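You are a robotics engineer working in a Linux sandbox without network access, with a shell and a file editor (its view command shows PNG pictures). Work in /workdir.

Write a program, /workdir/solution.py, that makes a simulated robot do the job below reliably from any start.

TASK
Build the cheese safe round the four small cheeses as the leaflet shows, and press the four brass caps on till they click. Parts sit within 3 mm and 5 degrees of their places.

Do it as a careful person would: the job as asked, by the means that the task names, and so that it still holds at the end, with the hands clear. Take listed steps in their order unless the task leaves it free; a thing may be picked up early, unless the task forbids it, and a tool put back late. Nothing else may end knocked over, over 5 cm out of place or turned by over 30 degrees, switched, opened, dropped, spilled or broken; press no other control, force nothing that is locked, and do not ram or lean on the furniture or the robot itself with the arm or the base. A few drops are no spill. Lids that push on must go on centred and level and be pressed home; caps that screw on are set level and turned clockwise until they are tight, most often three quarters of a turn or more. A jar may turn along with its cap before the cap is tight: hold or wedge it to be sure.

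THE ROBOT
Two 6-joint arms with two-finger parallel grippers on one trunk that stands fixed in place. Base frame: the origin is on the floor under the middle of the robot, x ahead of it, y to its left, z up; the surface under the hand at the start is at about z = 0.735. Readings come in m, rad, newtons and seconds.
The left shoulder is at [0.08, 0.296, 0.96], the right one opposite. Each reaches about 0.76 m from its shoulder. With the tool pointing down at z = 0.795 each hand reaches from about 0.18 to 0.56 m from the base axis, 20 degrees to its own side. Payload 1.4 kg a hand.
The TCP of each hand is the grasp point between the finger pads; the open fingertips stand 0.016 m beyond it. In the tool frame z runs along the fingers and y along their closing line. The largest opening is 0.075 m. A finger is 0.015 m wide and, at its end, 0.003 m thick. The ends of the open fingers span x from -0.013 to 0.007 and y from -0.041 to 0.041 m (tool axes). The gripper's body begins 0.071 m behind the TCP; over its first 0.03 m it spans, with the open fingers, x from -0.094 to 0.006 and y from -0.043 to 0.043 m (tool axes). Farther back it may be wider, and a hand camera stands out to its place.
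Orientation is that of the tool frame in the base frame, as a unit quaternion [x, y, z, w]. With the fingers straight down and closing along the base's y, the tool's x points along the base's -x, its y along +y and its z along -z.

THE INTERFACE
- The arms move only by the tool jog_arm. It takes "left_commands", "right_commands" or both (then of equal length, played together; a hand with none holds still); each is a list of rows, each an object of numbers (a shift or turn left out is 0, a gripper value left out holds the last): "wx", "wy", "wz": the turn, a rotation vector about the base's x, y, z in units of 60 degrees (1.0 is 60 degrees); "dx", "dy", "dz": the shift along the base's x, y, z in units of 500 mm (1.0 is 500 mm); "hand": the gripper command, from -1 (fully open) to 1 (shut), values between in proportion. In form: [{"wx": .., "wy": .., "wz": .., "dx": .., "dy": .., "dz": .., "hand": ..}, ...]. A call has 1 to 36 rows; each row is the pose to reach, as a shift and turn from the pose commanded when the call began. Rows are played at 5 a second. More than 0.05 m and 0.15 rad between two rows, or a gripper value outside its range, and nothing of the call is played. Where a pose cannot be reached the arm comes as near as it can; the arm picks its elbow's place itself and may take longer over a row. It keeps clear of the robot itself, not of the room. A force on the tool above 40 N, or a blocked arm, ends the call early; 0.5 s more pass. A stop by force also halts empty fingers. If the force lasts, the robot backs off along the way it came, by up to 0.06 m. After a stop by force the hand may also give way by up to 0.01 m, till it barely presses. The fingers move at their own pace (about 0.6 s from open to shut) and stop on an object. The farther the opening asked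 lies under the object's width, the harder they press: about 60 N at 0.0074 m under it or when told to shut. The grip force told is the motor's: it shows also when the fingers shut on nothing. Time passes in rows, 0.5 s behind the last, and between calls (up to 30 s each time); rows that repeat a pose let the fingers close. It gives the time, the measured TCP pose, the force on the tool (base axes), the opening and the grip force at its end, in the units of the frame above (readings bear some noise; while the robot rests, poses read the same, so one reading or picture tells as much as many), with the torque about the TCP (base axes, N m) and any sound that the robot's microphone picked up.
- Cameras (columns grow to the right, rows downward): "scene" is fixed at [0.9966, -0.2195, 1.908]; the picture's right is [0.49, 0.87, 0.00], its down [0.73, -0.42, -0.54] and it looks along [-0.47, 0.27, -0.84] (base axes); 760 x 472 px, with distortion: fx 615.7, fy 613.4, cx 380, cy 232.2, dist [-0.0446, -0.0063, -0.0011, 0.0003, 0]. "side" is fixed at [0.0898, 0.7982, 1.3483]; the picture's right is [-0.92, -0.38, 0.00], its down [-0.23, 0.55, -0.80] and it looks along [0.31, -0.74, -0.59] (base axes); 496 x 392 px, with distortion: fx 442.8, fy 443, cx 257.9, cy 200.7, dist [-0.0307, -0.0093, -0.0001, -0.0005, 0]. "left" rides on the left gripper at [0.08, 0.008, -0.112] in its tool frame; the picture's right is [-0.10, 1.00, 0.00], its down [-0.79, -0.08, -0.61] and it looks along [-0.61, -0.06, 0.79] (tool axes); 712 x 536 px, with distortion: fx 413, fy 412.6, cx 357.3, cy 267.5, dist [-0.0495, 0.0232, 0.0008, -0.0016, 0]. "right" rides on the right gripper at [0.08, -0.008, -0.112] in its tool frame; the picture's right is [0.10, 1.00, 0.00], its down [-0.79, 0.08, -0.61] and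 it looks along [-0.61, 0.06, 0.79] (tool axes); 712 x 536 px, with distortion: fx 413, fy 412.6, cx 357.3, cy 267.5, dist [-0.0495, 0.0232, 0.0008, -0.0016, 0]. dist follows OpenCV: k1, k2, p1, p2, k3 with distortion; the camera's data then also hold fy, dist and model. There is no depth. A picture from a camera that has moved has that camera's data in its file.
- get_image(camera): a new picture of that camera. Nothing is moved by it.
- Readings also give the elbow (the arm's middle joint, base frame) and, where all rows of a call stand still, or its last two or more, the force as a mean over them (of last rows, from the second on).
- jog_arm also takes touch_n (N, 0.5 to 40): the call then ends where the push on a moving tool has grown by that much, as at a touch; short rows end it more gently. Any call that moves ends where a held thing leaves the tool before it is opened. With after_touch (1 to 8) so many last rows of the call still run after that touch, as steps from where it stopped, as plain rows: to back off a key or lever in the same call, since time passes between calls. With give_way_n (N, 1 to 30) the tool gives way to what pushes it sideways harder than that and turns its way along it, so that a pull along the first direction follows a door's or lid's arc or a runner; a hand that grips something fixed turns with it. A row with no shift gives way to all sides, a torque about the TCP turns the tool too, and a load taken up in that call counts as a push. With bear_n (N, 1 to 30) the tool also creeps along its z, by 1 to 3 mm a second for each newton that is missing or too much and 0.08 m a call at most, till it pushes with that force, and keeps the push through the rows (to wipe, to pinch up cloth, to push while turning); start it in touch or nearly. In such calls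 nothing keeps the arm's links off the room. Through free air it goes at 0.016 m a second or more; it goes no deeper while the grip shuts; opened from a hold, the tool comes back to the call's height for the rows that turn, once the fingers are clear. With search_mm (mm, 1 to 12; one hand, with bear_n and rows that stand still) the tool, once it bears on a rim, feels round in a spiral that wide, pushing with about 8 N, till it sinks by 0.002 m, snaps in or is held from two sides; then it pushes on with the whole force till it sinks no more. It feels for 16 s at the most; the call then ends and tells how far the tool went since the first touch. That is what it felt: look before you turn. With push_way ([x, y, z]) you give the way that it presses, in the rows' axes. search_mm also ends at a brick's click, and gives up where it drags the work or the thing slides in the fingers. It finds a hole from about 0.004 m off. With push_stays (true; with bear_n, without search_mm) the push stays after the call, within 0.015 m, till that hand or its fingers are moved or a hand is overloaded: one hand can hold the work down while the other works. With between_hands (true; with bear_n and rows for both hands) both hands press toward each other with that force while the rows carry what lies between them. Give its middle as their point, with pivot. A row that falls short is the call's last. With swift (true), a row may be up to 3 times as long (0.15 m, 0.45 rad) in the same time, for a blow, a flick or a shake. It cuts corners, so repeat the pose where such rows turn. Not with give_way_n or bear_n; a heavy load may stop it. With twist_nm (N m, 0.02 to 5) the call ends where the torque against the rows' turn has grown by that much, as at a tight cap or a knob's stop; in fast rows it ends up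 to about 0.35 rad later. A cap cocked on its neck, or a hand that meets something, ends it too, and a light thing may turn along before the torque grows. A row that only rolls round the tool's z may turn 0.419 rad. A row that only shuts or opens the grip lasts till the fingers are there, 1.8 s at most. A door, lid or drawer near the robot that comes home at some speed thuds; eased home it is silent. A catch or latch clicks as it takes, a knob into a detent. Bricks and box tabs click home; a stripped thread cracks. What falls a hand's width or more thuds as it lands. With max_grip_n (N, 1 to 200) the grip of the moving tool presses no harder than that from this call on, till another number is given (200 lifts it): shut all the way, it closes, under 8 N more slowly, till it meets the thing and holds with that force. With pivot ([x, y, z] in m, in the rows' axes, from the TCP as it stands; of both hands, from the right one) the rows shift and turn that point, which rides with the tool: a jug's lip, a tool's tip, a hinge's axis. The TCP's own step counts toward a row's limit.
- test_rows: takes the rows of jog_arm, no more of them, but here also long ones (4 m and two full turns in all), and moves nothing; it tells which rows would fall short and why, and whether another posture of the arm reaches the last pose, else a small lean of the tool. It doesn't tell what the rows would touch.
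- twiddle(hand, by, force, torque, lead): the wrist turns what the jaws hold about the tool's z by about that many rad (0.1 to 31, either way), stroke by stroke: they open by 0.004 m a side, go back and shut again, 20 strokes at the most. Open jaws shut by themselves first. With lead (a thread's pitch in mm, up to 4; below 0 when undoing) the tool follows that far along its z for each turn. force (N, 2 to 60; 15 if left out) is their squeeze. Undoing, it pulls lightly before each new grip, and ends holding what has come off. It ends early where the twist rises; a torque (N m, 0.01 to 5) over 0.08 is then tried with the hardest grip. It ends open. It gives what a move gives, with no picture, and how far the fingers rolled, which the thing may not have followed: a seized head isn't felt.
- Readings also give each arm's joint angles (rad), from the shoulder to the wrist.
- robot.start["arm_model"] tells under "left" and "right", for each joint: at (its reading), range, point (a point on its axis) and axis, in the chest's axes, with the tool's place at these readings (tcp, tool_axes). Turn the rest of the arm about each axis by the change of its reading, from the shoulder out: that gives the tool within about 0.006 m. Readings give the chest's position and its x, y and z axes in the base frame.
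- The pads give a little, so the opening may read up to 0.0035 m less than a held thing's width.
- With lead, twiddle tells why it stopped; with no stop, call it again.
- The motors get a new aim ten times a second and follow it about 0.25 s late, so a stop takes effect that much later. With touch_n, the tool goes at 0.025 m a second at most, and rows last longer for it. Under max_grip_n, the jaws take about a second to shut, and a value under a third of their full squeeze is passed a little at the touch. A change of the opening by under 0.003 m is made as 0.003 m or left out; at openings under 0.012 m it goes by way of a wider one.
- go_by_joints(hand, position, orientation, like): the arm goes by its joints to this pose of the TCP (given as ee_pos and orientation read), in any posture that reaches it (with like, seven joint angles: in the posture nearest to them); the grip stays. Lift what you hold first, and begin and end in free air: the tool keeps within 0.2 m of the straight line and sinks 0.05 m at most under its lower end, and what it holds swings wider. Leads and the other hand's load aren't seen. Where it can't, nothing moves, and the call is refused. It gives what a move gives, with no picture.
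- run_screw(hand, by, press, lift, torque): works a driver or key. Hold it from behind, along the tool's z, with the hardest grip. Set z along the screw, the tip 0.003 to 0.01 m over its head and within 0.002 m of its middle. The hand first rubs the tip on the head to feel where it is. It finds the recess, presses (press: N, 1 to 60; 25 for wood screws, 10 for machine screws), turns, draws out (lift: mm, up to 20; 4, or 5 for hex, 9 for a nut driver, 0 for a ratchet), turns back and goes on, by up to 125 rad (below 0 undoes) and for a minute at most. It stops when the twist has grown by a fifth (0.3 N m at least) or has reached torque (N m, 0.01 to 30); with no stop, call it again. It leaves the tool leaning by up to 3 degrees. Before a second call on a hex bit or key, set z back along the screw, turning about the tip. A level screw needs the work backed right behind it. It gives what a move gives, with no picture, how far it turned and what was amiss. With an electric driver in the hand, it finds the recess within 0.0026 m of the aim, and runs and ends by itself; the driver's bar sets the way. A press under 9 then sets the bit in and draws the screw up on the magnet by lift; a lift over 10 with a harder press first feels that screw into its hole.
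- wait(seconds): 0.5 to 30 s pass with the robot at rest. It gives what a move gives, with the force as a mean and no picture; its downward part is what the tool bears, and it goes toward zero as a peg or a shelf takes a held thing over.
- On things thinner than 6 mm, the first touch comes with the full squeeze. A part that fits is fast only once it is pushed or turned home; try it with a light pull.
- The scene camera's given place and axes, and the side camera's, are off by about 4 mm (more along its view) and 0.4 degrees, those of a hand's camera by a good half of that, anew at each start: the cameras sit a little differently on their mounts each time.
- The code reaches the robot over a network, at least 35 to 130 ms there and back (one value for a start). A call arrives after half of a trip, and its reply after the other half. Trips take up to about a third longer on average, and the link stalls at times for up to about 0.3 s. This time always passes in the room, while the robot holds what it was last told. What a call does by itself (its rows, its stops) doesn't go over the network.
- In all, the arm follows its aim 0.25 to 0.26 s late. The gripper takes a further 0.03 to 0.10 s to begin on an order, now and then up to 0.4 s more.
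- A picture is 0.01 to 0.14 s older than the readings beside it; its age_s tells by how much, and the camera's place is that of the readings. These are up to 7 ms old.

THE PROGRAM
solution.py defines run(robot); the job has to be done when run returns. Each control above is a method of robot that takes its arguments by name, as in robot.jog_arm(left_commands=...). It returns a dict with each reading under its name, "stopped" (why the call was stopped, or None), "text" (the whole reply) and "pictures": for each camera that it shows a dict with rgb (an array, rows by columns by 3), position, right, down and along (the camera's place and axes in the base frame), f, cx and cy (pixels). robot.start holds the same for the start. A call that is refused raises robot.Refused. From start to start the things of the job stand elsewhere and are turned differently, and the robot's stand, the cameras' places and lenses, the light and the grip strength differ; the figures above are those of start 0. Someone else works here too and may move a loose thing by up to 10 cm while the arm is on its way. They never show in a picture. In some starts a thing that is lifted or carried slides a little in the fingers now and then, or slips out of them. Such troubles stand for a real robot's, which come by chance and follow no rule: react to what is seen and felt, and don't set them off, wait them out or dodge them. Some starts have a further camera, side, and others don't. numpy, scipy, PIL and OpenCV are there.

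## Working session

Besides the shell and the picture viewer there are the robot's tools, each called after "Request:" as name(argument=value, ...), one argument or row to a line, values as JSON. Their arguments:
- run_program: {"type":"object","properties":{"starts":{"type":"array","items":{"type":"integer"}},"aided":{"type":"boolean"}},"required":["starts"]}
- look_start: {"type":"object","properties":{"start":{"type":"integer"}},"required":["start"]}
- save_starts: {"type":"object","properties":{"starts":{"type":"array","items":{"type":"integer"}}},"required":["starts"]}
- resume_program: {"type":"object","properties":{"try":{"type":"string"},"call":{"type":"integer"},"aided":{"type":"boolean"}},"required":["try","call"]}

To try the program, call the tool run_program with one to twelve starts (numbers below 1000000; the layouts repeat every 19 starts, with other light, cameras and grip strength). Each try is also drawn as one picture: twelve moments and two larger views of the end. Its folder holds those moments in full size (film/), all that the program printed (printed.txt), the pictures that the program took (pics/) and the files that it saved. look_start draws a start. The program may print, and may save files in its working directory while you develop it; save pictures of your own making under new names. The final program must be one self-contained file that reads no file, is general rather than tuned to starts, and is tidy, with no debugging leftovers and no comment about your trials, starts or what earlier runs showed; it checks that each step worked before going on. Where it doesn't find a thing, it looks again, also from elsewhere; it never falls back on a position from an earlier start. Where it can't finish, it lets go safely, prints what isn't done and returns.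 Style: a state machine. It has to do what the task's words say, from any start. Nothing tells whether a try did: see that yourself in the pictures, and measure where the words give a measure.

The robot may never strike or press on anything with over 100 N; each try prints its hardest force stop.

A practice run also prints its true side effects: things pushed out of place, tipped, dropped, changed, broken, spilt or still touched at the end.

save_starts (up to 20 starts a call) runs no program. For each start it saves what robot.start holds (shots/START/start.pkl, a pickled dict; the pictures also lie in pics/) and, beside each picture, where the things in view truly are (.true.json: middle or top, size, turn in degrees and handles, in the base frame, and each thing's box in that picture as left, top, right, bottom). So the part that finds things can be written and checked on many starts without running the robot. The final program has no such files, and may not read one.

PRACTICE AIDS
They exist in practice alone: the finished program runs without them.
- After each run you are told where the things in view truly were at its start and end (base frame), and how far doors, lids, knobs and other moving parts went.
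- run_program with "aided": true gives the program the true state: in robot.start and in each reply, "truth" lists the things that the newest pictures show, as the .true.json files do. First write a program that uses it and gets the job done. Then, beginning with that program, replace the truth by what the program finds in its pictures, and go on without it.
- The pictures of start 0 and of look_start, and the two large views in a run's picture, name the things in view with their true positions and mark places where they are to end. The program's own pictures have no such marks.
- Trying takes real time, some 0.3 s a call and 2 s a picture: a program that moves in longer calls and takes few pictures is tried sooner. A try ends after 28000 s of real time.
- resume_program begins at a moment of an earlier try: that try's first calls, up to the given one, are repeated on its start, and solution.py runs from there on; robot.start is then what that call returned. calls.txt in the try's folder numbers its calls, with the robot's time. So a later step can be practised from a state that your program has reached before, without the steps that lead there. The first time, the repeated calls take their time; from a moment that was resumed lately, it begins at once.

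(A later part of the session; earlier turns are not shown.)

```bash
cd /workdir; cat src/80_build*
```

```text
# ---------------------------------------------------------------- the job

MOST_STEPS, MOST_MISHAPS, MOST_ROUNDS, MOST_STROKES = 900, 40, 6, 8
TONGUE, PITCH = np.array([0.0635, 0, 0]), 5 * DEG


class Builder:
    """The state machine: each state is a method that does one step, checks it and returns the next state."""

    def __init__(self, cell):
        self.cell, self.steps, self.yard, self.eyes = cell, [], None, []
        self.move = self.arm = self.thing = self.how = None
        self.resume = self.overview             # the state that goes on after a mishap
        self.mishaps = self.retries = self.rounds = self.strokes = self.snaps = 0

    def run(self):
        state = self.begin
        for _ in range(MOST_STEPS):
            try:
                state = state()
            except Trouble as trouble:
                print("mishap:", trouble)
                self.mishaps, self.retries, state = self.mishaps + 1, self.retries + 1, self.recover
            if state is None or self.mishaps > MOST_MISHAPS:
                break
        self.lay_down()
        self.finish()

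    # -- finding the parts

    def begin(self):
        """Takes stock in the first pictures."""
        cell = self.cell
        for name in SIDES:
            cell.see_fingers(cell.lenses[name])
        for name in sorted(cell.lenses, key=lambda name: (name in SIDES, name)):
            cell.scan(cell.lenses[name])
        return self.overview

    def overview(self):
        """With both arms out of the way, the fixed cameras look for what is missing; each hand's camera finds its bearings."""
        cell, self.rounds = self.cell, self.rounds + 1
        if self.rounds > MOST_ROUNDS:
            return None
        self.resume, cell.dropped, cell.unseen[:] = self.survey, [], True
        for arm in cell.arms.values():
            arm.rest()
        for name in cell.lenses:
            if name not in SIDES:
                cell.scan(cell.shoot(name))
        for arm, base in itertools.product(cell.arms.values(), cell.known("base")):
            cell.glance(base.middle, base, [arm])
        return self.survey

    def survey(self):
        """The hands' cameras look closely at what is only guessed, and all over the table for what is missing."""
        cell, self.resume = self.cell, self.survey
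        guessed = [t for t in cell.known() if not t.sure]
        if guessed:
            cell.check(guessed[0])
        elif len(cell.known()) < len(cell.things) and cell.unseen.any():
            k = np.argmin(np.linalg.norm(PATCHES - cell.last_loss, axis=1) + 9 * ~cell.unseen)
            cell.unseen[k] = False
            cell.glance(PATCHES[k])
        elif self.steps:
            return self.choose
        elif len(cell.known()) < len(cell.things) and self.rounds < 2 or len(cell.known("base", "rack", "roof")) < 3:
            return self.overview
        else:
            base = cell.known("base")[0]
            self.steps, self.yard = places(base), yard(base, *cell.known("roof", "rack"))
            return self.choose
        return self.survey

    # -- choosing

    def choose(self):
        """Picks the next move of the leaflet's next step."""
        self.resume = self.choose
        for place in self.steps[-1]:
            if place.thing and place.open:
                return self.clinch
        at = next((k for k, step in enumerate(self.steps) if any(place.open for place in step)), None)
        if at is None:
            return None
        self.move = move = self.early_move(at) or self.next_move(at)
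        if move is None:
            return self.overview
        self.arm, self.thing, self.how = move.arm, move.thing, move.how
        note(*describe(self))
        return self.reach

    def loose(self, kind):
        return [t for t in self.cell.known(kind) if not t.home]

    def early_move(self, at):
        """A part that the growing safe would put out of reach is fetched before."""
        for k in range(at, len(self.steps)):
            for thing in self.loose(self.steps[k][0].kind):
                if thing.kind in ("cheese", "cap") and not thing.handy:
                    with self.cell.when_filled(self.steps[:k + 1]):
                        thing.handy = can_take(self.cell, thing)
                    if not thing.handy and can_take(self.cell, thing):
                        move = detour(self.cell, thing, self.steps[:k + 1], self.yard)
                        if np.isfinite(move.cost):
                            return move
        return None

    def next_move(self, at):
        """A part that sits askew in a place is set again first. Else the hardest open place gets the part that suits it best.
        Where no part can go straight there, one goes by way of another place or of a spot on the table, or is raked nearer."""
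        cell, step, kind, whim = self.cell, self.steps[at], self.steps[at][0].kind, 0.7 * self.retries
        free = [place for place in step if not place.thing]
        askew = [Move(cell, [t], place, whim=whim) for place in free for t in self.loose(kind)
                 if np.linalg.norm((t.T - place.seats()[0])[:2, 3]) < 0.025]
        moves = askew or [Move(cell, self.loose(kind), place, whim=whim) for place in free]
        if kind in ("post", "panel") and self.loose(kind):
            moves = [m if np.isfinite(m.cost) else Move(cell, [p.thing for p in step if p.thing], m.place) for m in moves]
        good = [m for m in moves if np.isfinite(m.cost)]
        if good:
            return max(good, key=lambda m: (m.thing.home, m.cost))
        for thing in self.loose(kind) if kind not in ("post", "panel") else ():
            move = detour(cell, thing, self.steps[:at + 1], self.yard)
            if not np.isfinite(move.cost) and kind == "cap" and self.strokes < MOST_STROKES:
                move = Stroke(cell, thing, whim + 0.2 * self.strokes)
            if np.isfinite(move.cost):
                return move
        return None

    # -- taking a part

    def approach(self, grip):
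        """Brings the hand, opened just enough, above a grip."""
        arm, how = self.arm, self.how
        if how.wide < arm.opening or arm.room(arm.q[None], how.wide)[0] > 0.005:
            arm.grip(how.wide)
        arm.go(moved(self.thing.T @ grip, UP * (how.lift + 0.015)))
        if how.wide > arm.opening + 0.002:
            arm.grip(how.wide)

    def reach(self):
        """From above the part, makes sure that it is still where it was. Every third try trusts the other views."""
        cell, arm, thing, before = self.cell, self.arm, self.thing, self.thing.T
        self.approach(self.move.grip)
        picture = cell.shoot(arm.side)
        if thing.kind == "cap" and thing.T[2, 3] < TABLE + 0.02:
            doubted = cell.in_view(picture, thing) > (0.6 if self.move.place else 0.95)
        else:
            doubted = cell.study(picture, thing).get(thing) is False and not thing.home
        if doubted and self.retries % 3 < 2:
            thing.sure = False
            cell.scan(picture)
        way, turn = apart(before @ self.move.grip, thing.T @ self.move.grip)
        note("reach", thing.known, thing.sure, round(way / MM, 1), round(turn / DEG, 1))
        easy = np.isfinite(awkwardness(arm, (thing.T @ self.move.grip)[None], self.how.wide, [thing], 0)[0])
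        if thing.known and thing.sure and way < 0.008 and turn < 12 * DEG and easy:
            return self.grasp if self.move.place else self.rake
        self.retries += 1
        return self.survey

    def rake(self):
        """Draws a cap over the table under the fingers, and looks where it has got to."""
        cell, arm, T = self.cell, self.arm, self.thing.T @ self.move.grip
        self.strokes, self.resume = self.strokes + 1, self.survey
        arm.line(moved(T, UP * 0.016))
        arm.settle(moved(T, UP * 0.016), np.zeros(3), 2 * MM, 2, 0.7)
        cell.lose(self.thing)
        arm.line(T, 0.006)
        note("rake", (arm.T - T)[:3, 3] / MM, arm.force)
        arm.line(moved(T, self.move.way), 0.005)
        note("raked", (arm.T - T)[:3, 3] / MM, arm.force)
        arm.withdraw(0.05)
        cell.scan(cell.shoot(arm.side))
        return self.survey

    def close_in(self, grip):
        arm, thing = self.arm, self.thing
        arm.line(moved(thing.T @ grip, UP * 0.007))
        self.cell.look(arm.side, thing)
        miss = arm.settle(thing.T @ grip, np.zeros(3), 1.5 * MM, 3, 0.7)
        arm.grip(0, self.how.force)
        note("grasp miss", miss / MM, "opening", round(arm.opening / MM, 1), arm.squeeze)
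        if not self.holding():
            thing.loosen(thing.play(3))
            raise Trouble("missed the " + thing.kind)

    def clicked(self):
        """Whether a cap has clicked since it was picked up."""
        return self.thing.kind == "cap" and self.cell.snaps > self.snaps

    def holding(self):
        return -0.005 < self.arm.opening - self.how.width < 0.008

    def grasp(self):
        arm, thing, how, move = self.arm, self.thing, self.how, self.move
        self.close_in(move.grip)
        for place in sum(self.steps, []):
            if place.thing is thing:
                place.empty()
        move.origin, self.snaps = thing.T, self.cell.snaps
        thing.hand_to(arm)
        arm.held, thing.shape = thing, SHAPES.get("shaded " + thing.kind, thing.shape)
        thing.local = inv(move.hold) @ move.grip @ thing.local
        thing.local[1, 3] -= apply(thing.local, move.hold[:3, 3])[1]
        thing.loosen(thing.play(1.2) + spread(0.3, 0.8))
        self.resume = self.set_down if isinstance(move.place, Station) else self.carry
        arm.line(moved(arm.T, UP * how.lift), 0.008)
        self.cell.look(arm.side, thing)
        note("in hand", pose_step(thing.local @ move.hold) * U)
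        return self.resume

    # -- putting a part

    def seat(self):
        return self.move.place.seats()[self.move.turn]

    def tool_at(self, height):
        """Where the tool is when its load is this high above the seat."""
        return moved(self.seat(), UP * height) @ inv(self.thing.local)

    def offset(self):
        return pose_step(inv(self.seat()) @ self.thing.T)

    def height(self, point=(0, 0, 0)):
        """How high a point of the part is above the seat."""
        return apply(inv(self.seat()) @ self.thing.T, point)[2]

    def sight_load(self, *cameras):
        """Looks how the part lies to its carrier. Tells for each thing in sight whether any camera found it."""
        seen = {}
        for camera in cameras:
            for thing, found in self.cell.look(camera, self.thing, self.move.place.carrier.thing).items():
                seen[thing] = found or seen.get(thing, False)
            note("   offset", self.offset() * U, true_error(self))
        return seen

    def let_go(self, opening):
        self.thing.hand_to(None)
        self.arm.held, self.arm.claims = None, []
        self.arm.grip(opening, self.how.force)

    def set_down(self):
        """Puts the load on the table, and looks how it has come to lie."""
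        cell, arm, thing = self.cell, self.arm, self.thing
        T = moved(self.seat(), UP * self.move.short) @ self.move.hold
        arm.go(moved(T, UP * HOVER))
        cell.look(arm.side, thing)
        arm.line(T, 0.008)
        arm.settle(T, np.zeros(3), 3 * MM, 1, 0.7)
        self.resume = self.survey
        cell.lose(thing)
        self.let_go(self.how.wide)
        arm.withdraw(0.05)
        cell.scan(cell.shoot(arm.side))
        return self.survey

    def carry(self):
        """Brings the load above its place, and the other hand to where its camera sees both."""
        arm, thing, place = self.arm, self.thing, self.move.place
        arm.go(self.tool_at(place.entry + HOVER))
        thing.loosen(thing.play(0.5))
        self.sight_load(arm.side)
        arm.line(self.tool_at(place.entry + 0.014))
        arm.claims = [arm.joints_for(self.tool_at(h))[0] for h in (place.entry / 2, 0)]
        spot = self.seat()[:3, 3] + UP * (place.entry + 0.01)
        self.eyes = [arm.other.side] * self.cell.watch(arm.other, thing, place.carrier.thing, spot, self.retries > 0) + [arm.side]
        seen, base = self.sight_load(*self.eyes), self.cell.known("base")[0]
        if not any(found for t, found in seen.items() if t.home or t is base) and self.cell.follow(base):
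            raise Trouble("the safe has been shifted")
        if not seen.get(thing, self.retries > 0 and self.holding()):
            raise Trouble("lost sight of the " + thing.kind)
        return {"rack": self.tuck, "post": self.tuck, "panel": self.slot_in}.get(thing.kind, self.lower)

    def push(self, T, point, force):
        return self.arm.pushing(self.arm.joints_for(T)[0], apply(T, point), force)

    def tuck(self):
        """A square foot into a square hole: tilted, one corner dips in, slides into the hole's corner, and the rest follows."""
        arm, thing, seat = self.arm, self.thing, self.seat()
        half, tilt, dip = {"post": (6, 10 * DEG, -0.001), "rack": (55.5, 7 * DEG, -0.007)}[thing.kind]

        def at(corner, height, back, tilt):
            low, way = np.r_[corner * half * MM, 0], unit(np.r_[corner, 0])
            T = pose(rot(np.cross(UP, way) * tilt), low - way * back + UP * (self.move.place.entry + height))
            return seat @ T @ pose(None, -low) @ inv(thing.local)

        costs = awkwardness(arm, np.array([at(c, 0, 0, tilt) for c in CORNERS]), self.how.width, [thing], -1)
        corner = CORNERS[np.argmin(costs + self.cell.rng.uniform(0, 0.3 + self.retries, 4))]
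        tip, way = apply(thing.local, np.r_[corner * half * MM, 0]), seat[:3, :3] @ unit(np.r_[corner, 0])
        arm.line(at(corner, 0.006, 0.0045, tilt))
        arm.settle(at(corner, 0.006, 0.0045, tilt), tip, 1.2 * MM, 3, 0.7)
        arm.steer(self.push(at(corner, dip, 0.0045, tilt), tip, -3 * UP), step=0.004)
        arm.jiggle(self.push(at(corner, dip, 0, tilt), tip, 3 * way - 3.5 * UP), 0.5)
        note("slide", self.offset() * U, arm.force)
        arm.steer(self.push(at(corner, min(dip, -0.003), 0, 0), tip, 1.5 * way - 5 * UP), step=0.006)
        note("right", self.offset() * U, arm.force)
        return self.press_home

    def dip(self, aim, point, within, depth):
        """Lines a point of the load up just above where it lies at the pose aim (given from the seat), and lets it sink."""
        arm, thing = self.arm, self.thing
        for _ in range(5):
            tip = apply(thing.local, point)
            start = arm.nodded(arm.joints_for(self.seat() @ aim @ inv(thing.local))[0], tip, -0.005)
            arm.settle(arm.frames(start)[-1], tip, 0.6 * within, 4, 0.7)
            self.sight_load(*self.eyes)
            tip, height = apply(thing.local, point), self.height(point) - apply(aim, point)[2]
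            miss = apply(inv(self.seat()) @ arm.frames(arm.nodded(arm.q, tip, height))[-1], tip) - apply(aim, point)
            note("miss", miss / MM, round(height / MM, 1))
            if np.linalg.norm(miss[:2]) < within:
                break
        arm.steer(arm.nodded(arm.joints_for_reported(arm.aim), tip, height + depth), step=0.003)
        note("nod", (apply(inv(self.seat()) @ thing.T, point) - apply(aim, point)) / MM, arm.force)

    def lower(self):
        within = {"cheese": 1.8, "roof": 1.5, "cap": 1.3}[self.thing.kind] * MM
        self.dip(shift(0, 0, self.move.place.entry), np.zeros(3), within, 0.007)
        return self.press_home

    def slot_in(self):
        """A panel goes in tilted: first one tongue, then the other, each a little clear of its groove's floor."""
        arm, thing, entry = self.arm, self.thing, self.move.place.entry

        def aim(low, end):
            return pose(ry(low * PITCH), end * (TONGUE - (0.0017, 0, 0)) + UP * entry) @ pose(None, -end * TONGUE)

        tools = np.array([self.seat() @ aim(low, low) @ inv(thing.local) for low in (1, -1)])
        low = (1, -1)[np.argmin(awkwardness(arm, tools, self.how.width, [thing], -1) + self.cell.rng.uniform(0, 0.3 + self.retries, 2))]
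        for end in (low, -low):
            self.dip(aim(low, end), end * TONGUE, 1.1 * MM, 0.009)
            if self.height(end * TONGUE) > entry - 0.004:
                arm.jiggle(self.push(moved(self.seat() @ aim(low, end), -0.006 * UP) @ inv(thing.local), apply(thing.local, end * TONGUE), -UP), 0.7)
                note("jiggle", self.height(end * TONGUE) / MM, arm.force)
            if self.height(end * TONGUE) > entry - 0.003:
                raise Trouble("the panel rests on a post")
        arm.jiggle(arm.joints_for(self.tool_at(entry - 0.02))[0], 0.4)
        note("level", self.offset() * U, arm.force)
        arm.line(self.tool_at(self.move.short + 0.004), 0.008)
        return self.press_home

    def press_home(self):
        arm, thing, short = self.arm, self.thing, self.move.short
        force = {"cheese": 1.5, "cap": 2, "panel": 4}.get(thing.kind, 7) * (short == 0)
        arm.jiggle(self.push(self.tool_at(short), thing.local[:3, 3], -force * UP), 0.6)
        note("press", self.offset() * U, arm.force)
        arm.steer(arm.joints_for(self.tool_at(max(short, self.height())))[0], step=0.008)
        thing.loosen(thing.play(1))
        self.sight_load(*self.eyes)
        if self.height() > short + self.move.place.proud + 0.004:
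            raise Trouble("the " + thing.kind + " did not go down")
        return self.release

    def release(self):
        self.resume = self.inspect
        self.let_go(self.how.ajar)
        self.arm.withdraw(0.04)
        return self.inspect

    def inspect(self):
        """Looks, from new sides if need be, whether the part sits in its place."""
        cell, thing, place, carrier = self.cell, self.thing, self.move.place, self.move.place.carrier.thing
        high = (self.move.short + place.proud) / 2
        thing.reset(inv(carrier.T) @ moved(self.seat(), UP * high), spread(np.array([1.5, 1.5, 1.5 + high / MM]), 2), carrier)
        seen = self.sight_load(*self.eyes).get(thing)
        for arm in (self.arm, self.arm.other):
            if not (seen and place.suits(self.offset())) and cell.watch(arm, thing, carrier, thing.middle, True):
                seen = self.sight_load(arm.side).get(thing) or seen
        if not seen and not self.clicked():
            cell.lose(thing)
            return self.survey
        if place.suits(self.offset()) or self.clicked():
            place.fill(thing, self.seat())
            self.retries, self.rounds, cell.dropped = 0, 1, []
            return self.choose
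        self.resume = self.choose
        raise Trouble("the " + thing.kind + " sits askew")

    def clinch(self):
        """Takes a cap anew from above, and presses harder and harder until it clicks."""
        cell, place = self.cell, next(place for place in self.steps[-1] if place.thing and place.open)
        self.thing, self.how = thing, how = place.thing, HANDLING["cap"]
        if not self.clicked():
            place.presses += 1
            upright = 4 * lean(how.grips @ pose(DOWN)) ** 2 + cell.rng.uniform(0, place.presses - 1, len(how.grips))
            costs = {arm: cost_to_take(arm, thing, how, thing.T) + upright for arm in cell.arms.values()}
            self.arm = arm = min(costs, key=lambda arm: costs[arm].min())
            grip = how.grips[costs[arm].argmin()]
            note("clinch", arm.side, costs[arm].min(), lean(grip @ pose(DOWN)) / DEG)
            self.approach(grip)
            cell.look(arm.side, thing)
            self.close_in(grip)
            q = arm.q
            for force in (10, 16, 22, 27, 32, 36):
                if not self.clicked():
                    arm.steer(arm.pushing(q, thing.T[:3, 3], -force * UP), step=0.012)
                    note("clinch", force, (arm.T - arm.frames(q)[-1])[:3, 3] / MM, arm.force)
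            arm.steer(q, step=0.015)
            arm.grip(how.ajar)
            arm.withdraw(0.04)
        if not self.clicked():
            raise Trouble("the cap did not click")
        place.done, self.retries = True, 0
        return self.choose

    # -- mishaps and the end

    def recover(self):
        """The hand backs off. A load that it still holds is tried again; one that is gone is sought."""
        arm, thing = self.arm, self.thing
        for each in self.cell.arms.values():
            each.claims = []
            if not each.aim_known:
                each.set_aim()
        if arm is None:
            return self.resume
        with contextlib.suppress(Trouble):
            if self.retries > 1 or arm.room(arm.q[None])[0] < min(0.01, arm.room(arm.q[None], ignore=[arm.other])[0]):
                arm.other.rest(False)
        over = arm.held and np.linalg.norm(self.offset()[:2]) < 0.03
        if arm.held and not self.holding():
            thing.hand_to(None)
            arm.held, self.resume = None, self.inspect if over and isinstance(self.move.place, Place) else self.survey
            if self.resume == self.survey:
                self.cell.misplace(thing, self.move.origin)
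        if over and arm.held and self.clicked():
            return self.release
        if arm.held:
            thing.loosen(thing.play(2))
        elif arm.opening < self.how.ajar - 0.003:
            arm.grip(self.how.ajar)
        if over and arm.held and self.height() < self.move.place.entry + 0.02:
            try:
                arm.line(moved(arm.T, UP * (self.move.place.entry + 0.02 - self.height())), 0.008)
            except NoWay:
                return self.release
        elif not arm.held and arm.room(arm.q[None], ignore=[arm.other])[0] < 0.01:
            arm.withdraw(0.03)
        return self.resume

    def lay_down(self):
        """Puts what is still held on a free spot of the table."""
        arm = self.arm
        with contextlib.suppress(Trouble):
            if arm and arm.held:
                self.recover()
        if arm and arm.held:
            spare = self.yard[np.argsort(-clearance(np.c_[self.yard, 0 * self.yard[:, 0]][:, None], self.cell.obstacles(), 0.3))]
            for T in (pose(None, spare[:12])[:, None] @ about_z(8)).reshape(-1, 4, 4):
                with contextlib.suppress(Trouble):
                    lowest = apply(T, arm.held.shape.balls[:, :3])[:, 2].min()
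                    tool = moved(T, UP * (TABLE + 0.002 - lowest)) @ inv(arm.held.local)
                    arm.go(moved(tool, UP * HOVER))
                    arm.line(tool, 0.008)
                    return self.let_go(self.how.wide)

    def finish(self):
        """Takes the hands away, and tells what is not done."""
        for arm in self.cell.arms.values():
            with contextlib.suppress(Trouble):
                arm.rest()
        left = collections.Counter(place.kind for place in sum(self.steps or places(None), []) if not place.done)
        print("Not done: " + ", ".join(f"{count} x {kind}" for kind, count in left.items()) if left else "The cheese safe is built.")


def run(robot):
    Builder(Cell(robot)).run()
```

```bash
cd /workdir; cat src/75_plan.py src/60_arm.py
```

```text
# ---------------------------------------------------------------- the places in the safe

def about_z(count):
    return pose(rz(np.arange(count) * 2 * np.pi / count))


class Place:
    """Where one part belongs: a pose on a thing that is there before it."""

    fall = 0.016            # a fall this deep counts as much as a tight grip

    def __init__(self, kind, carrier, at, turn=0.0):
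        self.kind, self.carrier, self.thing, self.done, self.presses = kind, carrier, None, False, 0
        self.local = pose(rz(turn), np.array(at) * MM)
        self.turns = about_z({"panel": 2, "cheese": 24, "cap": 24}.get(kind, 4))
        self.entry = {"rack": RECESS, "cheese": 3, "post": SHOULDER, "panel": POST_TOP - SHOULDER, "roof": 23, "cap": 11}[kind] * MM
        self.proud = 0.006 * (kind == "cap")        # how high it may stand until it is pressed on
        self.shorts = np.array({"panel": (0, 8, 16, 24, 32), "cap": (0, 5)}.get(kind, (0,))) * MM

    @property
    def open(self):
        """Whether there is still work to do here. A cap that won't click after some presses is left as it is."""
        return not self.done and self.presses < 4

    def suits(self, offset):
        """Whether a part that is off the seat by this much sits in it."""
        tilt, sideways = np.linalg.norm(offset[3:5]), np.linalg.norm(offset[:2])
        return sideways < 2.8 * MM and offset[2] < self.proud + 2.2 * MM and tilt < {"cheese": 4.5, "cap": 12}.get(self.kind, 2.2) * DEG

    def fill(self, thing, seat):
        self.thing, thing.home, self.done, base = thing, True, self.kind != "cap", self.carrier.thing
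        if self.kind in ("post", "panel"):
            thing.reset(inv(base.T) @ seat, spread(0.3, 0.3), base)
            base.carry(base.members + [thing])

    def empty(self):
        self.carrier.thing.carry([t for t in self.carrier.thing.members if t is not self.thing])
        self.thing.home, self.thing, self.done = False, None, False

    def seats(self):
        """The poses in which the part is right. It first meets the safe by entry above them, and may be let go by shorts above."""
        T = self.carrier.thing.T if self.carrier.thing else self.carrier.seats()[0]
        return T @ self.local @ self.turns


class Station:
    """Free spots on the table, where a part is put down to be taken anew."""

    entry, shorts, fall = 0.0, np.array([1, 4, 7]) * MM, 0.003

    def __init__(self, poses):
        self.poses = poses

    def seats(self):
        return self.poses


def yard(base, *things):
    """Spots on the bare table: under and between things that lie on it, and from them to the base."""
    feet = np.vstack([base.middle] + [apply(t.T, (t.shape.high - 0.015) * np.c_[CORNERS, np.zeros(4)]) for t in things])
    sides, grid = ConvexHull(feet[:, :2]).equations, spots(np.arange(0.24, 0.7, 0.02), np.arange(-0.5, 0.5, 0.02), TABLE)
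    return grid[(grid[:, :2] @ sides[:, :2].T + sides[:, 2]).max(1) < 0]


def places(base):
    """All places, step by step as the leaflet has them."""
    ground = Place("rack", None, (0, 0, 0))
    ground.thing = base
    rack = Place("rack", ground, (0, 0, BASE_TOP - RECESS))
    cheeses = [Place("cheese", rack, (*RING * c, DECK)) for c in CORNERS]
    posts = [Place("post", ground, (*SOCKET * c, BASE_TOP - SHOULDER)) for c in CORNERS]
    panels = [Place("panel", ground, (*SOCKET * (CORNERS[k - 1] + CORNERS[k]) / 2, BASE_TOP), (k + 1) * np.pi / 2)
              for k in range(4)]
    eaves = BASE_TOP - SHOULDER + POST_TOP
    roof = Place("roof", ground, (0, 0, eaves))
    caps = [Place("cap", ground, (*SOCKET * c, eaves + PLATE + 1)) for c in CORNERS]
    return [[rack], cheeses, posts, panels, [roof], caps]


# ---------------------------------------------------------------- choosing a hand and a grip
# A grip is the tool's pose in the axes of a part. Its hold is that pose once the jaws have squared the part.

LYING_CAP = pose(ry(np.pi / 2), (0, 0, 0.009))
HOVER, STROKE = 0.028, 0.045


class Handling:
    """How one kind of part is gripped; lengths come in mm."""

    def __init__(self, width, force, spare, lift, choices):
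        self.width, self.force = width * MM, force
        self.wide, self.ajar = (width + 2 * spare) * MM, (width + 9) * MM       # the opening before and after the hold
        self.lift = lift * MM                                                   # straight up from where it stood
        self.grips, self.holds, self.costs = map(np.array, zip(*choices))


def upright_grips(turns, spots, tilts):
    for turn, (x, z, cost), tilt in itertools.product(about_z(turns), spots, tilts):
        grip = turn @ tool_pose((x * MM, 0, z * MM), 0, tilt * DEG)
        yield grip, grip, cost + (tilt / 45) ** 2


def lying_cap_grips(yaws, banks):
    """Across the cap or end to end, with the fingertips just off the table. The jaws may be askew to it, and banked."""
    tips = hand_balls(34)[hand_balls(34)[:, 2] > 0]
    for yaw, bank, tilt in itertools.product(yaws, banks, range(-40, 66, 5)):
        square = 90 * round(yaw / 90)
        T = pose(rx(bank * DEG) @ ry(-tilt * DEG) @ DOWN, (0, 0, 0.009)) @ shift(0, 0, -0.009)
        low = placed(T, tips)
        T = moved(T, UP * max(0, 0.002 - (low[:, 2] - low[:, 3]).min()))
        held = T @ shift(0, apply(inv(T), (0, 0, 0.009))[1], 0)
        frames = [inv(LYING_CAP) @ pose(rz(a * DEG), (0.012 if square % 180 else 0.009, 0, 0)) for a in (yaw, square)]
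        if bank == 0 or square % 180 == 0:
            yield frames[0] @ T, frames[1] @ held, (tilt / 60) ** 2 + (bank / 18) ** 2 + abs(yaw - square) / 20 + square % 180 / 90


def raking_grips():
    """For a thing at the origin: the fingers lie over it, and their tips reach down beyond it."""
    tips = hand_balls(12)[hand_balls(12)[:, 2] > 0.012]
    for tilt, roll, short in itertools.product(range(20, 73, 4), range(-90, 91, 30), (0, 0.01, 0.02)):
        T = tool_pose((0, 0, 0), 0, tilt * DEG) @ pose(rz(roll * DEG))
        ends = placed(T, tips)
        low = ends[ends[:, 2] < ends[:, 2].min() + 0.005]
        for grip in about_z(24) @ moved(T, (0.02 - short - low[:, 0].mean(), -low[:, 1].mean(), 0.008 + short / 5 - low[:, 2].min())):
            yield grip, grip, (tilt / 40) ** 2 + abs(roll) / 120 + short / 0.004


HANDLING = {
    "rack": Handling(14, 60, 10, 35, upright_grips(24, [(0, 38, 0), (0, 43, 0.4)], range(-20, 66, 7))),
    "cheese": Handling(40.5, 2, 8, 35, [*upright_grips(24, [(0, 24, 0)], range(-30, 55, 7)),
                                        *upright_grips(36, [(-6, 25, 1)], range(38, 55, 4))]),
    "post": Handling(22, 60, 9, 40, upright_grips(4, [(0, 105, 0), (0, 90, 0), (0, 72, 0.1), (0, 55, 0.4)], range(-20, 81, 10))),
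    "panel": Handling(12, 60, 10, 35, upright_grips(2, [(x, 107, abs(x) / 30) for x in range(-40, 41, 20)], range(-30, 81, 10))),
    "roof": Handling(26, 60, 10, 35, upright_grips(24, [(0, 41, 0)], range(-20, 51, 10))),
    "cap": Handling(18, 60, 8, 35, upright_grips(24, [(0, 21, 0)], range(-20, 51, 10))),
    "lying cap": Handling(18, 60, 8, 35, lying_cap_grips((0, 180), (-12, 0, 12))),
    "awkward cap": Handling(18, 60, 9, 35, lying_cap_grips([a + b for a in range(0, 360, 90) for b in range(-20, 21, 10)], (-12, 0, 12))),
    "far cap": Handling(12, 60, 0, 35, raking_grips()),
}


def handling(kind, T, roughly=False):
    """How to grip a part that lies at T; roughly, if it only has to get to another spot on the table."""
    if kind == "cap" and lean(T) > 1:
        return HANDLING["awkward cap" if roughly else "lying cap"]
    return HANDLING[kind]


def awkwardness(arm, T, opening, ignore=(), need=1.5 * MM):
    """For tool poses: nought if easy, more near the joints' limits and near things, infinite if impossible."""
    q, spare = arm.joints_for(T, 2)
    cost, ok = np.full(len(T), np.inf), spare > 0.05
    if ok.any():
        gap = arm.room(q[ok], opening, False, (arm.other, *ignore), 0.025)
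        tight = (np.clip(0.01 - gap, 0, 1) / 0.007) ** 2 + (0.025 - gap) * 15
        cost[ok] = np.where(gap > need, tight, np.inf) + (np.clip(0.35 - spare[ok], 0, 1) / 0.2) ** 2 + 0.1 * q[ok, 4] ** 2
    return cost


def along(arm, T, heights, opening, ignore=(), cost=0.0):
    """The mean awkwardness at these heights above tool poses, added to a cost."""
    flat, cost = T.reshape(-1, 4, 4), (np.zeros(T.shape[:-2]) + cost).ravel()
    for height in heights:
        ok = np.isfinite(cost)
        if ok.any():
            cost[ok] += awkwardness(arm, moved(flat[ok], UP * height), opening, ignore) / len(heights)
    return cost.reshape(T.shape[:-2])


def cost_to_take(arm, thing, how, T, ks=slice(None)):
    """For a part at each of the poses T, the cost of taking it with each grip."""
    return along(arm, T[..., None, :, :] @ how.grips[ks], (0, how.lift + 0.015, how.lift * 0.7), how.wide, [thing], how.costs[ks])


def cost_to_put(arm, thing, how, place, ks, bias=0.0):
    """For each grip: the cost of the easiest seat, which one that is, and how far above it the hand lets go."""
    seats = place.seats()
    T, tilt = seats[:, None] @ how.holds[ks], lean(seats[0] @ how.holds[ks] @ pose(DOWN))
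    above = along(arm, T, (place.entry + HOVER, max(place.entry, place.shorts[-1])), how.ajar, [thing], bias + 0.3 * tilt ** 2)
    cost = np.vstack([along(arm, T, [short], how.ajar, [thing], above) + short / place.fall for short in place.shorts])
    best = cost.argmin(0)
    return cost.min(0), best % len(seats), place.shorts[best // len(seats)]


def easiest(cost, count):
    return np.argsort(cost)[:min(count, np.isfinite(cost).sum())]


class Move:
    """The easiest way to take one of some things to a place; with some whim, another good one."""

    def __init__(self, cell, things, place, bias=0.0, whim=0.0):
        self.cost, self.place, self.origin = np.inf, place, None
        for thing, arm in itertools.product(things, cell.arms.values()):
            how = handling(thing.kind, thing.T, isinstance(place, Station))
            take = cost_to_take(arm, thing, how, thing.T) + cell.rng.uniform(0, whim, len(how.grips))
            ks = easiest(take, 100)
            if len(ks):
                put, turns, shorts = cost_to_put(arm, thing, how, place, ks, bias)
                k = np.argmin(take[ks] + put)
                if take[ks[k]] + put[k] < self.cost:
                    self.cost, self.thing, self.arm, self.how = take[ks[k]] + put[k], thing, arm, how
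                    self.grip, self.hold, self.turn, self.short = how.grips[ks[k]], how.holds[ks[k]], turns[k], shorts[k]


class Stroke:
    """The easiest way to rake a cap that no grip can take towards an arm's shoulder."""

    def __init__(self, cell, thing, whim):
        self.cost, self.place, self.thing, self.how = np.inf, None, thing, HANDLING["far cap"]
        T = moved(self.how.grips, (*thing.middle[:2], TABLE))
        ways = -T[:, :3, 2] * (1, 1, 0) / np.linalg.norm(T[:, :2, 2], axis=1)[:, None]
        for arm in cell.arms.values():
            cost = self.how.costs + 8 * (1 - ways @ unit((arm.root - thing.middle) * (1, 1, 0))) + cell.rng.uniform(0, whim, len(T))
            cost = along(arm, T, (0, 0.025, 0.05), self.how.wide, [thing], cost)
            cost = along(arm, moved(T, STROKE * ways), (0, 0.04), self.how.wide, [thing], cost)
            k = cost.argmin()
            if cost[k] < self.cost:
                self.cost, self.arm, self.grip, self.way = cost[k], arm, inv(thing.T) @ T[k], STROKE * ways[k]


def can_take(cell, thing):
    how = handling(thing.kind, thing.T, True)
    return min(cost_to_take(arm, thing, how, thing.T).min() for arm in cell.arms.values()) < 6


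def detour(cell, thing, steps, yard):
    """The move to a free spot in the yard from which a thing gets best to a free place in the last of these steps."""
    rest = LYING_CAP if thing.kind == "cap" and lean(thing.T) > 1 else np.eye(4)
    middle = apply(rest, thing.shape.middle) * (1, 1, 0)
    room = clearance(np.c_[yard + UP * 0.005, 0 * yard[:, 0]][:, None], cell.obstacles([thing]), 0.2)
    free = yard[room > (thing.shape.high - thing.shape.low).max() / 2 + 0.017]
    if not len(free):
        return Move(cell, [], None)
    free = free[cell.rng.permutation(len(free))[:40]]
    poses = (pose(None, free)[:, None] @ about_z(18) @ moved(rest, -middle)).reshape(-1, 4, 4)
    how, onward = handling(thing.kind, rest), np.full(len(poses), np.inf)
    for arm in cell.arms.values():
        with cell.when_filled(steps[:-1]):
            put = np.min([cost_to_put(arm, thing, how, goal, slice(None))[0] for goal in steps[-1] if not goal.thing], 0)
        ks = easiest(put + how.costs, 14)
        with cell.when_filled(steps):
            if len(ks):
                onward = np.minimum(onward, (cost_to_take(arm, thing, how, poses, ks) + put[ks]).min(1))
    best = easiest(onward, 60)
    return Move(cell, [thing] if len(best) else [], Station(poses[best]), onward[best, None])


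# ---------------------------------------------------------------- moving an arm

class Trouble(Exception):
    """A step did not go as it should."""


class NoWay(Trouble):
    """A move could not be planned; nothing has moved."""


DOWN = np.diag([-1.0, 1.0, -1.0])
STIFFNESS = np.array([80.0, 80, 80, 10, 10, 10])        # N m per rad
LOADS = {"roof": 2.8, "rack": 0.9, "panel": 0.8, "cheese": 0.55, "post": 0.55, "cap": 0.3}      # N
SHAKE = np.array([0.6, 1.2, -1.2, 1, 1, 1]) * DEG


def tool_pose(p, head=0.0, tilt=0.0):
    """The tool at p, its back towards the heading head, and its fingers tilted that way from straight down."""
    return pose(rz(head) @ ry(-tilt) @ DOWN, p)


def shares(A, B, way, turn):
    """Equal steps from one pose to another, none longer than a way and a turn."""
    count = int(max(np.array(apart(A, B)) / (way, turn))) + 1
    return np.arange(1, count + 1) / count


class Arm(Chain):
    def __init__(self, cell, side):
        self.cell, self.side, self.held = cell, side, None
        self.claims = []            # postures that the other arm has to leave free
        self.signs = np.array([1, 1, 1, 1, 1, 1]) if side == "right" else np.array([-1, 1, 1, 1, -1, -1])
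        super().__init__(cell.belief, side, self.joint_reading(cell.robot.start))
        self.read(cell.robot.start)
        self.lose_aim()
        self.trim = np.array([0, -0.08, -0.14, 0.11, 0, 0]) * DEG

    def joint_reading(self, reply):
        return (np.array(reply[self.side + "_joint angles"])[[0, 1, 3, 4, 5, 6]] - [0, 0, 0, 0, np.pi / 2, 0]) * self.signs

    def read(self, reply, asked=None):
        """Takes in a reply; joint angles and tool pose are noisy each in its way, so both are used."""
        q = self.joint_reading(reply)
        F = self.unfold(self.drawn, q)
        told = pose(Rotation.from_quat(reply[self.side + "_orientation"]).as_matrix(), reply[self.side + "_ee_pos"])
        J = np.array([adjoint(inv(F[-1]) @ F[j])[:, 3 + JOINT_AXES[j]] for j in range(6)]).T
        noise = spread(0.15, 0.045) / (0.04 * DEG) ** 2
        self.advance(q + J.T @ np.linalg.solve(J @ J.T + noise, pose_step(inv(F[-1]) @ told)), asked)
        self.opening, self.squeeze = reply[self.side + "_opening"], reply[self.side + "_grasp_force"]
        self.force = np.array(reply.get(self.side + "_mean force") or reply[self.side + "_wrist_force"])

    def lose_aim(self):
        """The aim is where the tool should be, and the pose sent differs from it by what the load takes.
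        At the start and after a stop, both are only guessed."""
        self.aim = self.sent = self.reported(self.q)
        self.aim_known = False

    def bearing(self, T):
        """The command under which the soft joints hold the tool at T, with its load."""
        if not self.held:
            return T
        q = self.joints_for_reported(T)
        middle = apply(self.frames(q)[-1] @ self.held.local, self.held.shape.middle)
        return self.reported(self.pushing(q, middle, LOADS[self.held.kind] * UP))

    def play(self, aims, opening=None, **options):
        """Sends reported tool poses as rows and lets the arm come to rest."""
        poses = [self.bearing(T) for T in aims]
        poses = [between(A, B, share) for A, B in zip([self.sent] + poses, poses) for share in shares(A, B, 0.049, 0.148)] + poses[-1:] * 2
        for first in range(0, len(poses), 36):
            part = poses[first:first + 36]
            steps = [np.r_[(T - self.sent)[:3, 3] / 0.5, rotvec(T[:3, :3] @ self.sent[:3, :3].T) / (60 * DEG)] for T in part]
            rows = [dict(zip(("dx", "dy", "dz", "wx", "wy", "wz"), map(float, s))) for s in steps]
            for row in rows if opening is not None else ():
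                row["hand"] = float(np.clip(1 - 2 * opening / WIDEST, -1, 1))
            reply = self.cell.call("jog_arm", **{self.side + "_commands": rows}, **options)
            stopped = reply["stopped"] or next((f"{key}: {reply[key]}" for key in reply if "out of reach" in key), None)
            self.aim, self.sent = aims[-1], part[-1]
            self.read(reply, None if stopped else self.joints_for_reported(np.array(part)))
            if stopped:
                self.lose_aim()
                raise Trouble(stopped)

    def set_aim(self):
        """In free air: makes the commanded pose a known one again, if the robot lets it."""
        T = self.reported(self.q)
        with contextlib.suppress(Trouble):
            self.read(self.cell.call("go_by_joints", hand=self.side, position=T[:3, 3].tolist(),
                                     orientation=Rotation.from_matrix(T[:3, :3]).as_quat().tolist()))
            self.aim, self.sent, self.aim_known = T, T, True

    def grip(self, opening, force=200):
        self.play([self.aim], opening, max_grip_n=force)

    # -- room to move

    def balls(self, F, opening, held=True):
        """Hand, arm and load as balls, for link frames F."""
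        parts = [placed(F[-1], hand_balls(round(opening / MM))), self.limb_balls(F)]
        if held and self.held:
            parts.append(placed(F[-1] @ self.held.local, self.held.shape.balls))
        return np.concatenate(parts, -2)

    @staticmethod
    def limb_balls(F):
        return np.concatenate([placed(F[k], balls) for k, balls in LIMB_BALLS], -2)

    @staticmethod
    def fist(F, opening):
        """A few large balls round the hand and its camera."""
        tip = opening / MM / 2
        return placed(F[-1], np.array([(-4, tip, 0, 18), (-4, -tip, 0, 18), (-25, 0, -40, 45), (-44, 30, -70, 52), (-44, -30, -70, 52),
                                       (-44, 0, -130, 42), (30, 0, -118, 25), (85, 0, -119, 32)]) * MM)

    def bulk(self, F, opening):
        """A few large balls round the arm, to keep the two arms apart."""
        parts = [self.fist(F, opening), self.limb_balls(F)]
        if self.held:
            parts.append(placed(F[-1] @ self.held.local, self.held.shape.balls[::9] + (0, 0, 0, 0.01)))
        return np.concatenate(parts, -2)

    def room(self, q, opening=None, held=True, ignore=(), far=0.04):
        """The least gap to everything else, for each row of joint readings."""
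        F, opening, other = self.frames(q), self.opening if opening is None else opening, self.other
        balls = self.balls(F, opening, held)
        gap = clearance(balls, self.cell.obstacles(ignore), far)
        gap = np.minimum(gap, (balls[..., 2] - balls[..., 3] - self.cell.floor(balls)).min(1))
        if other not in ignore:
            mine, others = self.bulk(F, opening), other.bulk(other.frames(np.array([other.q, *other.claims])), other.opening).reshape(-1, 4)
            apart_by = np.linalg.norm(mine[:, :, None, :3] - others[:, :3], axis=-1) - mine[..., 3:] - others[:, 3]
            gap = np.minimum(gap, apart_by.min((1, 2)) - 0.008)
        return np.minimum(gap, self.room_to_self(self.fist(F, opening)))

    def room_to_self(self, balls):
        """Keeps the hand off the trunk, the shelf that the arms stand on, and its own shoulder."""
        P = balls[..., :3]
        shelf = np.linalg.norm(np.maximum(P[..., ::2] - (0.163, 0.86), 0), axis=-1)
        shoulder = np.linalg.norm(P - self.root, axis=-1) - 0.09
        return (np.minimum(np.minimum(shelf, shoulder), P[..., 0] - 0.115) - balls[..., 3]).min(1)

    # -- paths

    def stride(self, a, b):
        """About how far the hand goes between two postures."""
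        return (np.abs(a - b) * [0.5, 0.5, 0.4, 0.25, 0.2, 0.12]).sum(-1)

    def ways_out(self, q, margin):
        """From a tight spot: straight ways up, back along the fingers or aside, each as far as needed to gain room."""
        T, gap = self.frames(q)[-1], self.room(q[None])[0]
        ways, aside = [(gap, [q])], [unit((np.cos(a), np.sin(a), 0.4)) for a in np.arange(8) * np.pi / 4]
        for direction in [UP, unit(UP - T[:3, 2]), -T[:3, 2]] + aside if gap < margin else ():
            line, spare = self.joints_for(pose(T[:3, :3], T[:3, 3] + np.arange(1, 15)[:, None] * 0.012 * direction), 2)
            gaps = self.room(line)
            good = np.cumprod((spare > 0.02) & (gaps > gap - 0.003)) > 0
            if good.any():
                last = np.argmax(np.minimum(gaps[good], margin + 0.004))
                ways.append((gaps[last], [q, *line[:last + 1]]))
            if len(ways) > 3 and max(gap for gap, _ in ways) > 0.012:
                break
        enough = min(max(gap for gap, _ in ways) - 0.004, 0.01)
        return [way for gap, way in ways if gap > enough]

    def path_to(self, goal, margin):
        """A path, as legs of postures, that keeps the margin or nearly as much as its ends have; or None."""
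        if self.room(goal[None])[0] < -0.003:
            return None
        exits = [self.ways_out(q, margin) for q in (self.q, goal)]
        mouths = np.array([way[-1] for ways in exits for way in ways])
        spots, gaps = self.frames(mouths)[-1][:, :3, 3], self.room(mouths)

        def free(q):
            away = np.linalg.norm(self.frames(q)[-1][:, None, :3, 3] - spots, axis=-1)
            need = gaps - 0.002 + 0.25 * np.maximum(away - 0.01, 0) + np.clip(0.5 * (away - 0.02), 0, np.maximum(-gaps, 0))
            return self.room(q) > np.minimum(need.min(1), margin)

        def joined(a, b):
            line = np.linspace(a, b, int(self.stride(a, b) / 0.015) + 3)[1:-1]
            return free(line[len(line) // 8::max(1, len(line) // 4)]).all() and free(line).all()

        def legs(out, corners, back):
            return [leg for leg in (out[1:], *([q] for q in corners), [back[-1]], back[-2::-1]) if leg]

        for out, back in itertools.product(*exits):
            if joined(out[-1], back[-1]):
                return legs(out, [], back)
        trees = [[(way, [way[-1]]) for way in ways] for ways in exits]
        for width in (0.15, 0.25, 0.35, 0.5, 0.5, 0.7):
            share = self.cell.rng.uniform(-0.1, 1.1, (150, 1))
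            via = self.q + share * (goal - self.q) + self.cell.rng.normal(size=(150, 6)) * width * [0.6, 1, 1, 1, 0.6, 0.6]
            via = np.clip(via, LOWEST + (0.1, 0.1, 0.42, 0.1, 0.25, 0.1), HIGHEST - (0.1, 0.1, 0.1, 0.1, 0.25, 0.1))
            via = via[free(via)]
            for q in via[np.argsort(self.stride(via, self.q) + self.stride(via, goal))][:20]:
                links = []
                for tree, ways in zip(trees, exits):
                    near = tree[:len(ways)] + sorted(tree[len(ways):], key=lambda node: self.stride(node[1][-1], q))[:2]
                    links.append(next((node for node in near if joined(node[1][-1], q)), None))
                    if links[-1]:
                        tree.append((links[-1][0], links[-1][1] + [q]))
                if all(links):
                    (out, ahead), (back, behind) = links
                    return legs(out, ahead[1:] + [q] + behind[:0:-1], back)
        return None

    def rest(self, insist=True):
        """Gets out of the other arm's way and out of the cameras' sight. If that one bars the way, it goes first."""
        s = 1 if self.side == "left" else -1
        goal = self.joints_for(tool_pose((0.29, 0.46 * s, 1.06), 0.6 * s, 0.2))[0]
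        try:
            if self.stride(self.q, goal) > 0.03:
                self.travel(goal, False)
        except NoWay:
            if not insist or self.other.claims:
                raise
            self.other.rest(False)
            self.travel(goal, False)

    def travel(self, goal, first=True):
        """Goes round everything to a posture; if it comes first, the other arm makes way."""
        if not self.aim_known and self.room(self.q[None])[0] > 0.012:
            self.set_aim()
        way, first = np.linspace(self.q, goal, 12), first and not self.other.held
        if first and (self.room(way) < np.minimum(self.room(way, ignore=[self.other]), 0.035)).any():
            self.other.rest()
        legs = self.path_to(goal, 0.022)
        if not legs and first:
            self.other.rest()
        legs = legs or self.path_to(goal, 0.014)
        if not legs:
            raise NoWay("no free path")
        start, aims = self.joints_for_reported(self.aim), []
        for leg in legs:
            for corner in leg:
                T = self.reported(np.linspace(start, corner, 12))
                steps = np.array([apart(A, B) for A, B in zip(T, T[1:])]).max(0) * 11
                rows = int(1.35 * max(steps[0] / 0.044, steps[1] / 0.135, np.abs(corner - start).max() / 0.17)) + 1 + (len(leg) == 1)
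                t = np.linspace(0, 1, rows + 1)[1:, None]
                aims += list(self.reported(start + (corner - start) * (0.3 * t + 0.7 * t * t * (3 - 2 * t))))
                start = corner
            aims += aims[-1:]
        self.play(aims)

    # -- fine moves

    def steer(self, *corners, step=0.015):
        """Commands one posture after the other, in rows of at most this step."""
        start, aims = self.joints_for_reported(self.aim), []
        for corner in corners:
            way, turn = apart(self.reported(start), self.reported(corner))
            rows = int(max(way / step, turn / (6 * step))) + 1
            aims += list(self.reported(np.linspace(start, corner, rows + 1)[1:]))
            start = corner
        self.play(aims)

    def line(self, T, step=0.015):
        """Takes the tool straight to a true pose."""
        start = self.frames(self.joints_for_reported(self.aim))[-1]
        way, turn = apart(start, T)
        rows = int(max(way / step, turn / (5 * step))) + 1
        q, spare = self.joints_for(np.array([between(start, T, (k + 1) / rows) for k in range(rows)]))
        if spare.min() < min(-0.08, spare[0] - 0.01) or spare[-1] < -0.12:
            raise NoWay("out of reach")
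        self.steer(*q, step=0.022)

    def withdraw(self, way):
        """Takes an empty hand straight up or, where the arm is too short for that, back along its fingers."""
        T = self.T
        for direction in (UP, unit(UP - T[:3, 2]), -T[:3, 2]):
            with contextlib.suppress(NoWay):
                return self.line(moved(T, way * direction))

    def levers(self, q, point):
        """How a point that rides with the tool (given in the room) moves with each joint."""
        F = self.frames(q)
        return np.array([np.cross(F[j][:3, JOINT_AXES[j]], point - F[j][:3, 3]) for j in range(6)]).T

    def pushing(self, q, point, force):
        """The command under which the soft joints, held at q, push with this force at a point."""
        return q + self.levers(q, point).T @ force / STIFFNESS

    def go(self, T):
        q, spare = self.joints_for(T)
        if spare < 0:
            raise NoWay("out of reach")
        self.travel(q)

    def settle(self, T, point, within, tries=4, shake=1.0):
        """Brings the tool to T, judged sideways at a point in its axes. A fading shake frees the joints of friction."""
        goal = self.joints_for(T)[0]
        for _ in range(tries):
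            self.steer(*[goal + self.trim + a * shake * SHAKE for a in (0.6, -0.5, 0.4, -0.3, 0.2, 0)], step=0.03)
            self.trim = np.clip(self.trim + 0.3 * (goal - self.q), -0.4 * DEG, 0.4 * DEG)
            miss = apply(self.T, point) - apply(T, point)
            if np.linalg.norm(miss[:2]) < within:
                break
        return miss

    def jiggle(self, q, shake):
        """Commands a posture and shakes about it, so that the joints and a load in touch don't stick."""
        self.steer(q, *[q + a * shake * SHAKE for a in (1, -1, 1, -1, 0)], step=0.0055)

    def nodded(self, q, point, drop):
        """The posture in which the shoulder alone has taken a point of the tool's axes lower by drop.
        The other joints stay stuck in their friction, so this move keeps to its line."""
        lever = self.levers(q, apply(self.frames(q)[-1], point))[2, 1]
        return q + np.eye(6)[1] * -drop / lever
```

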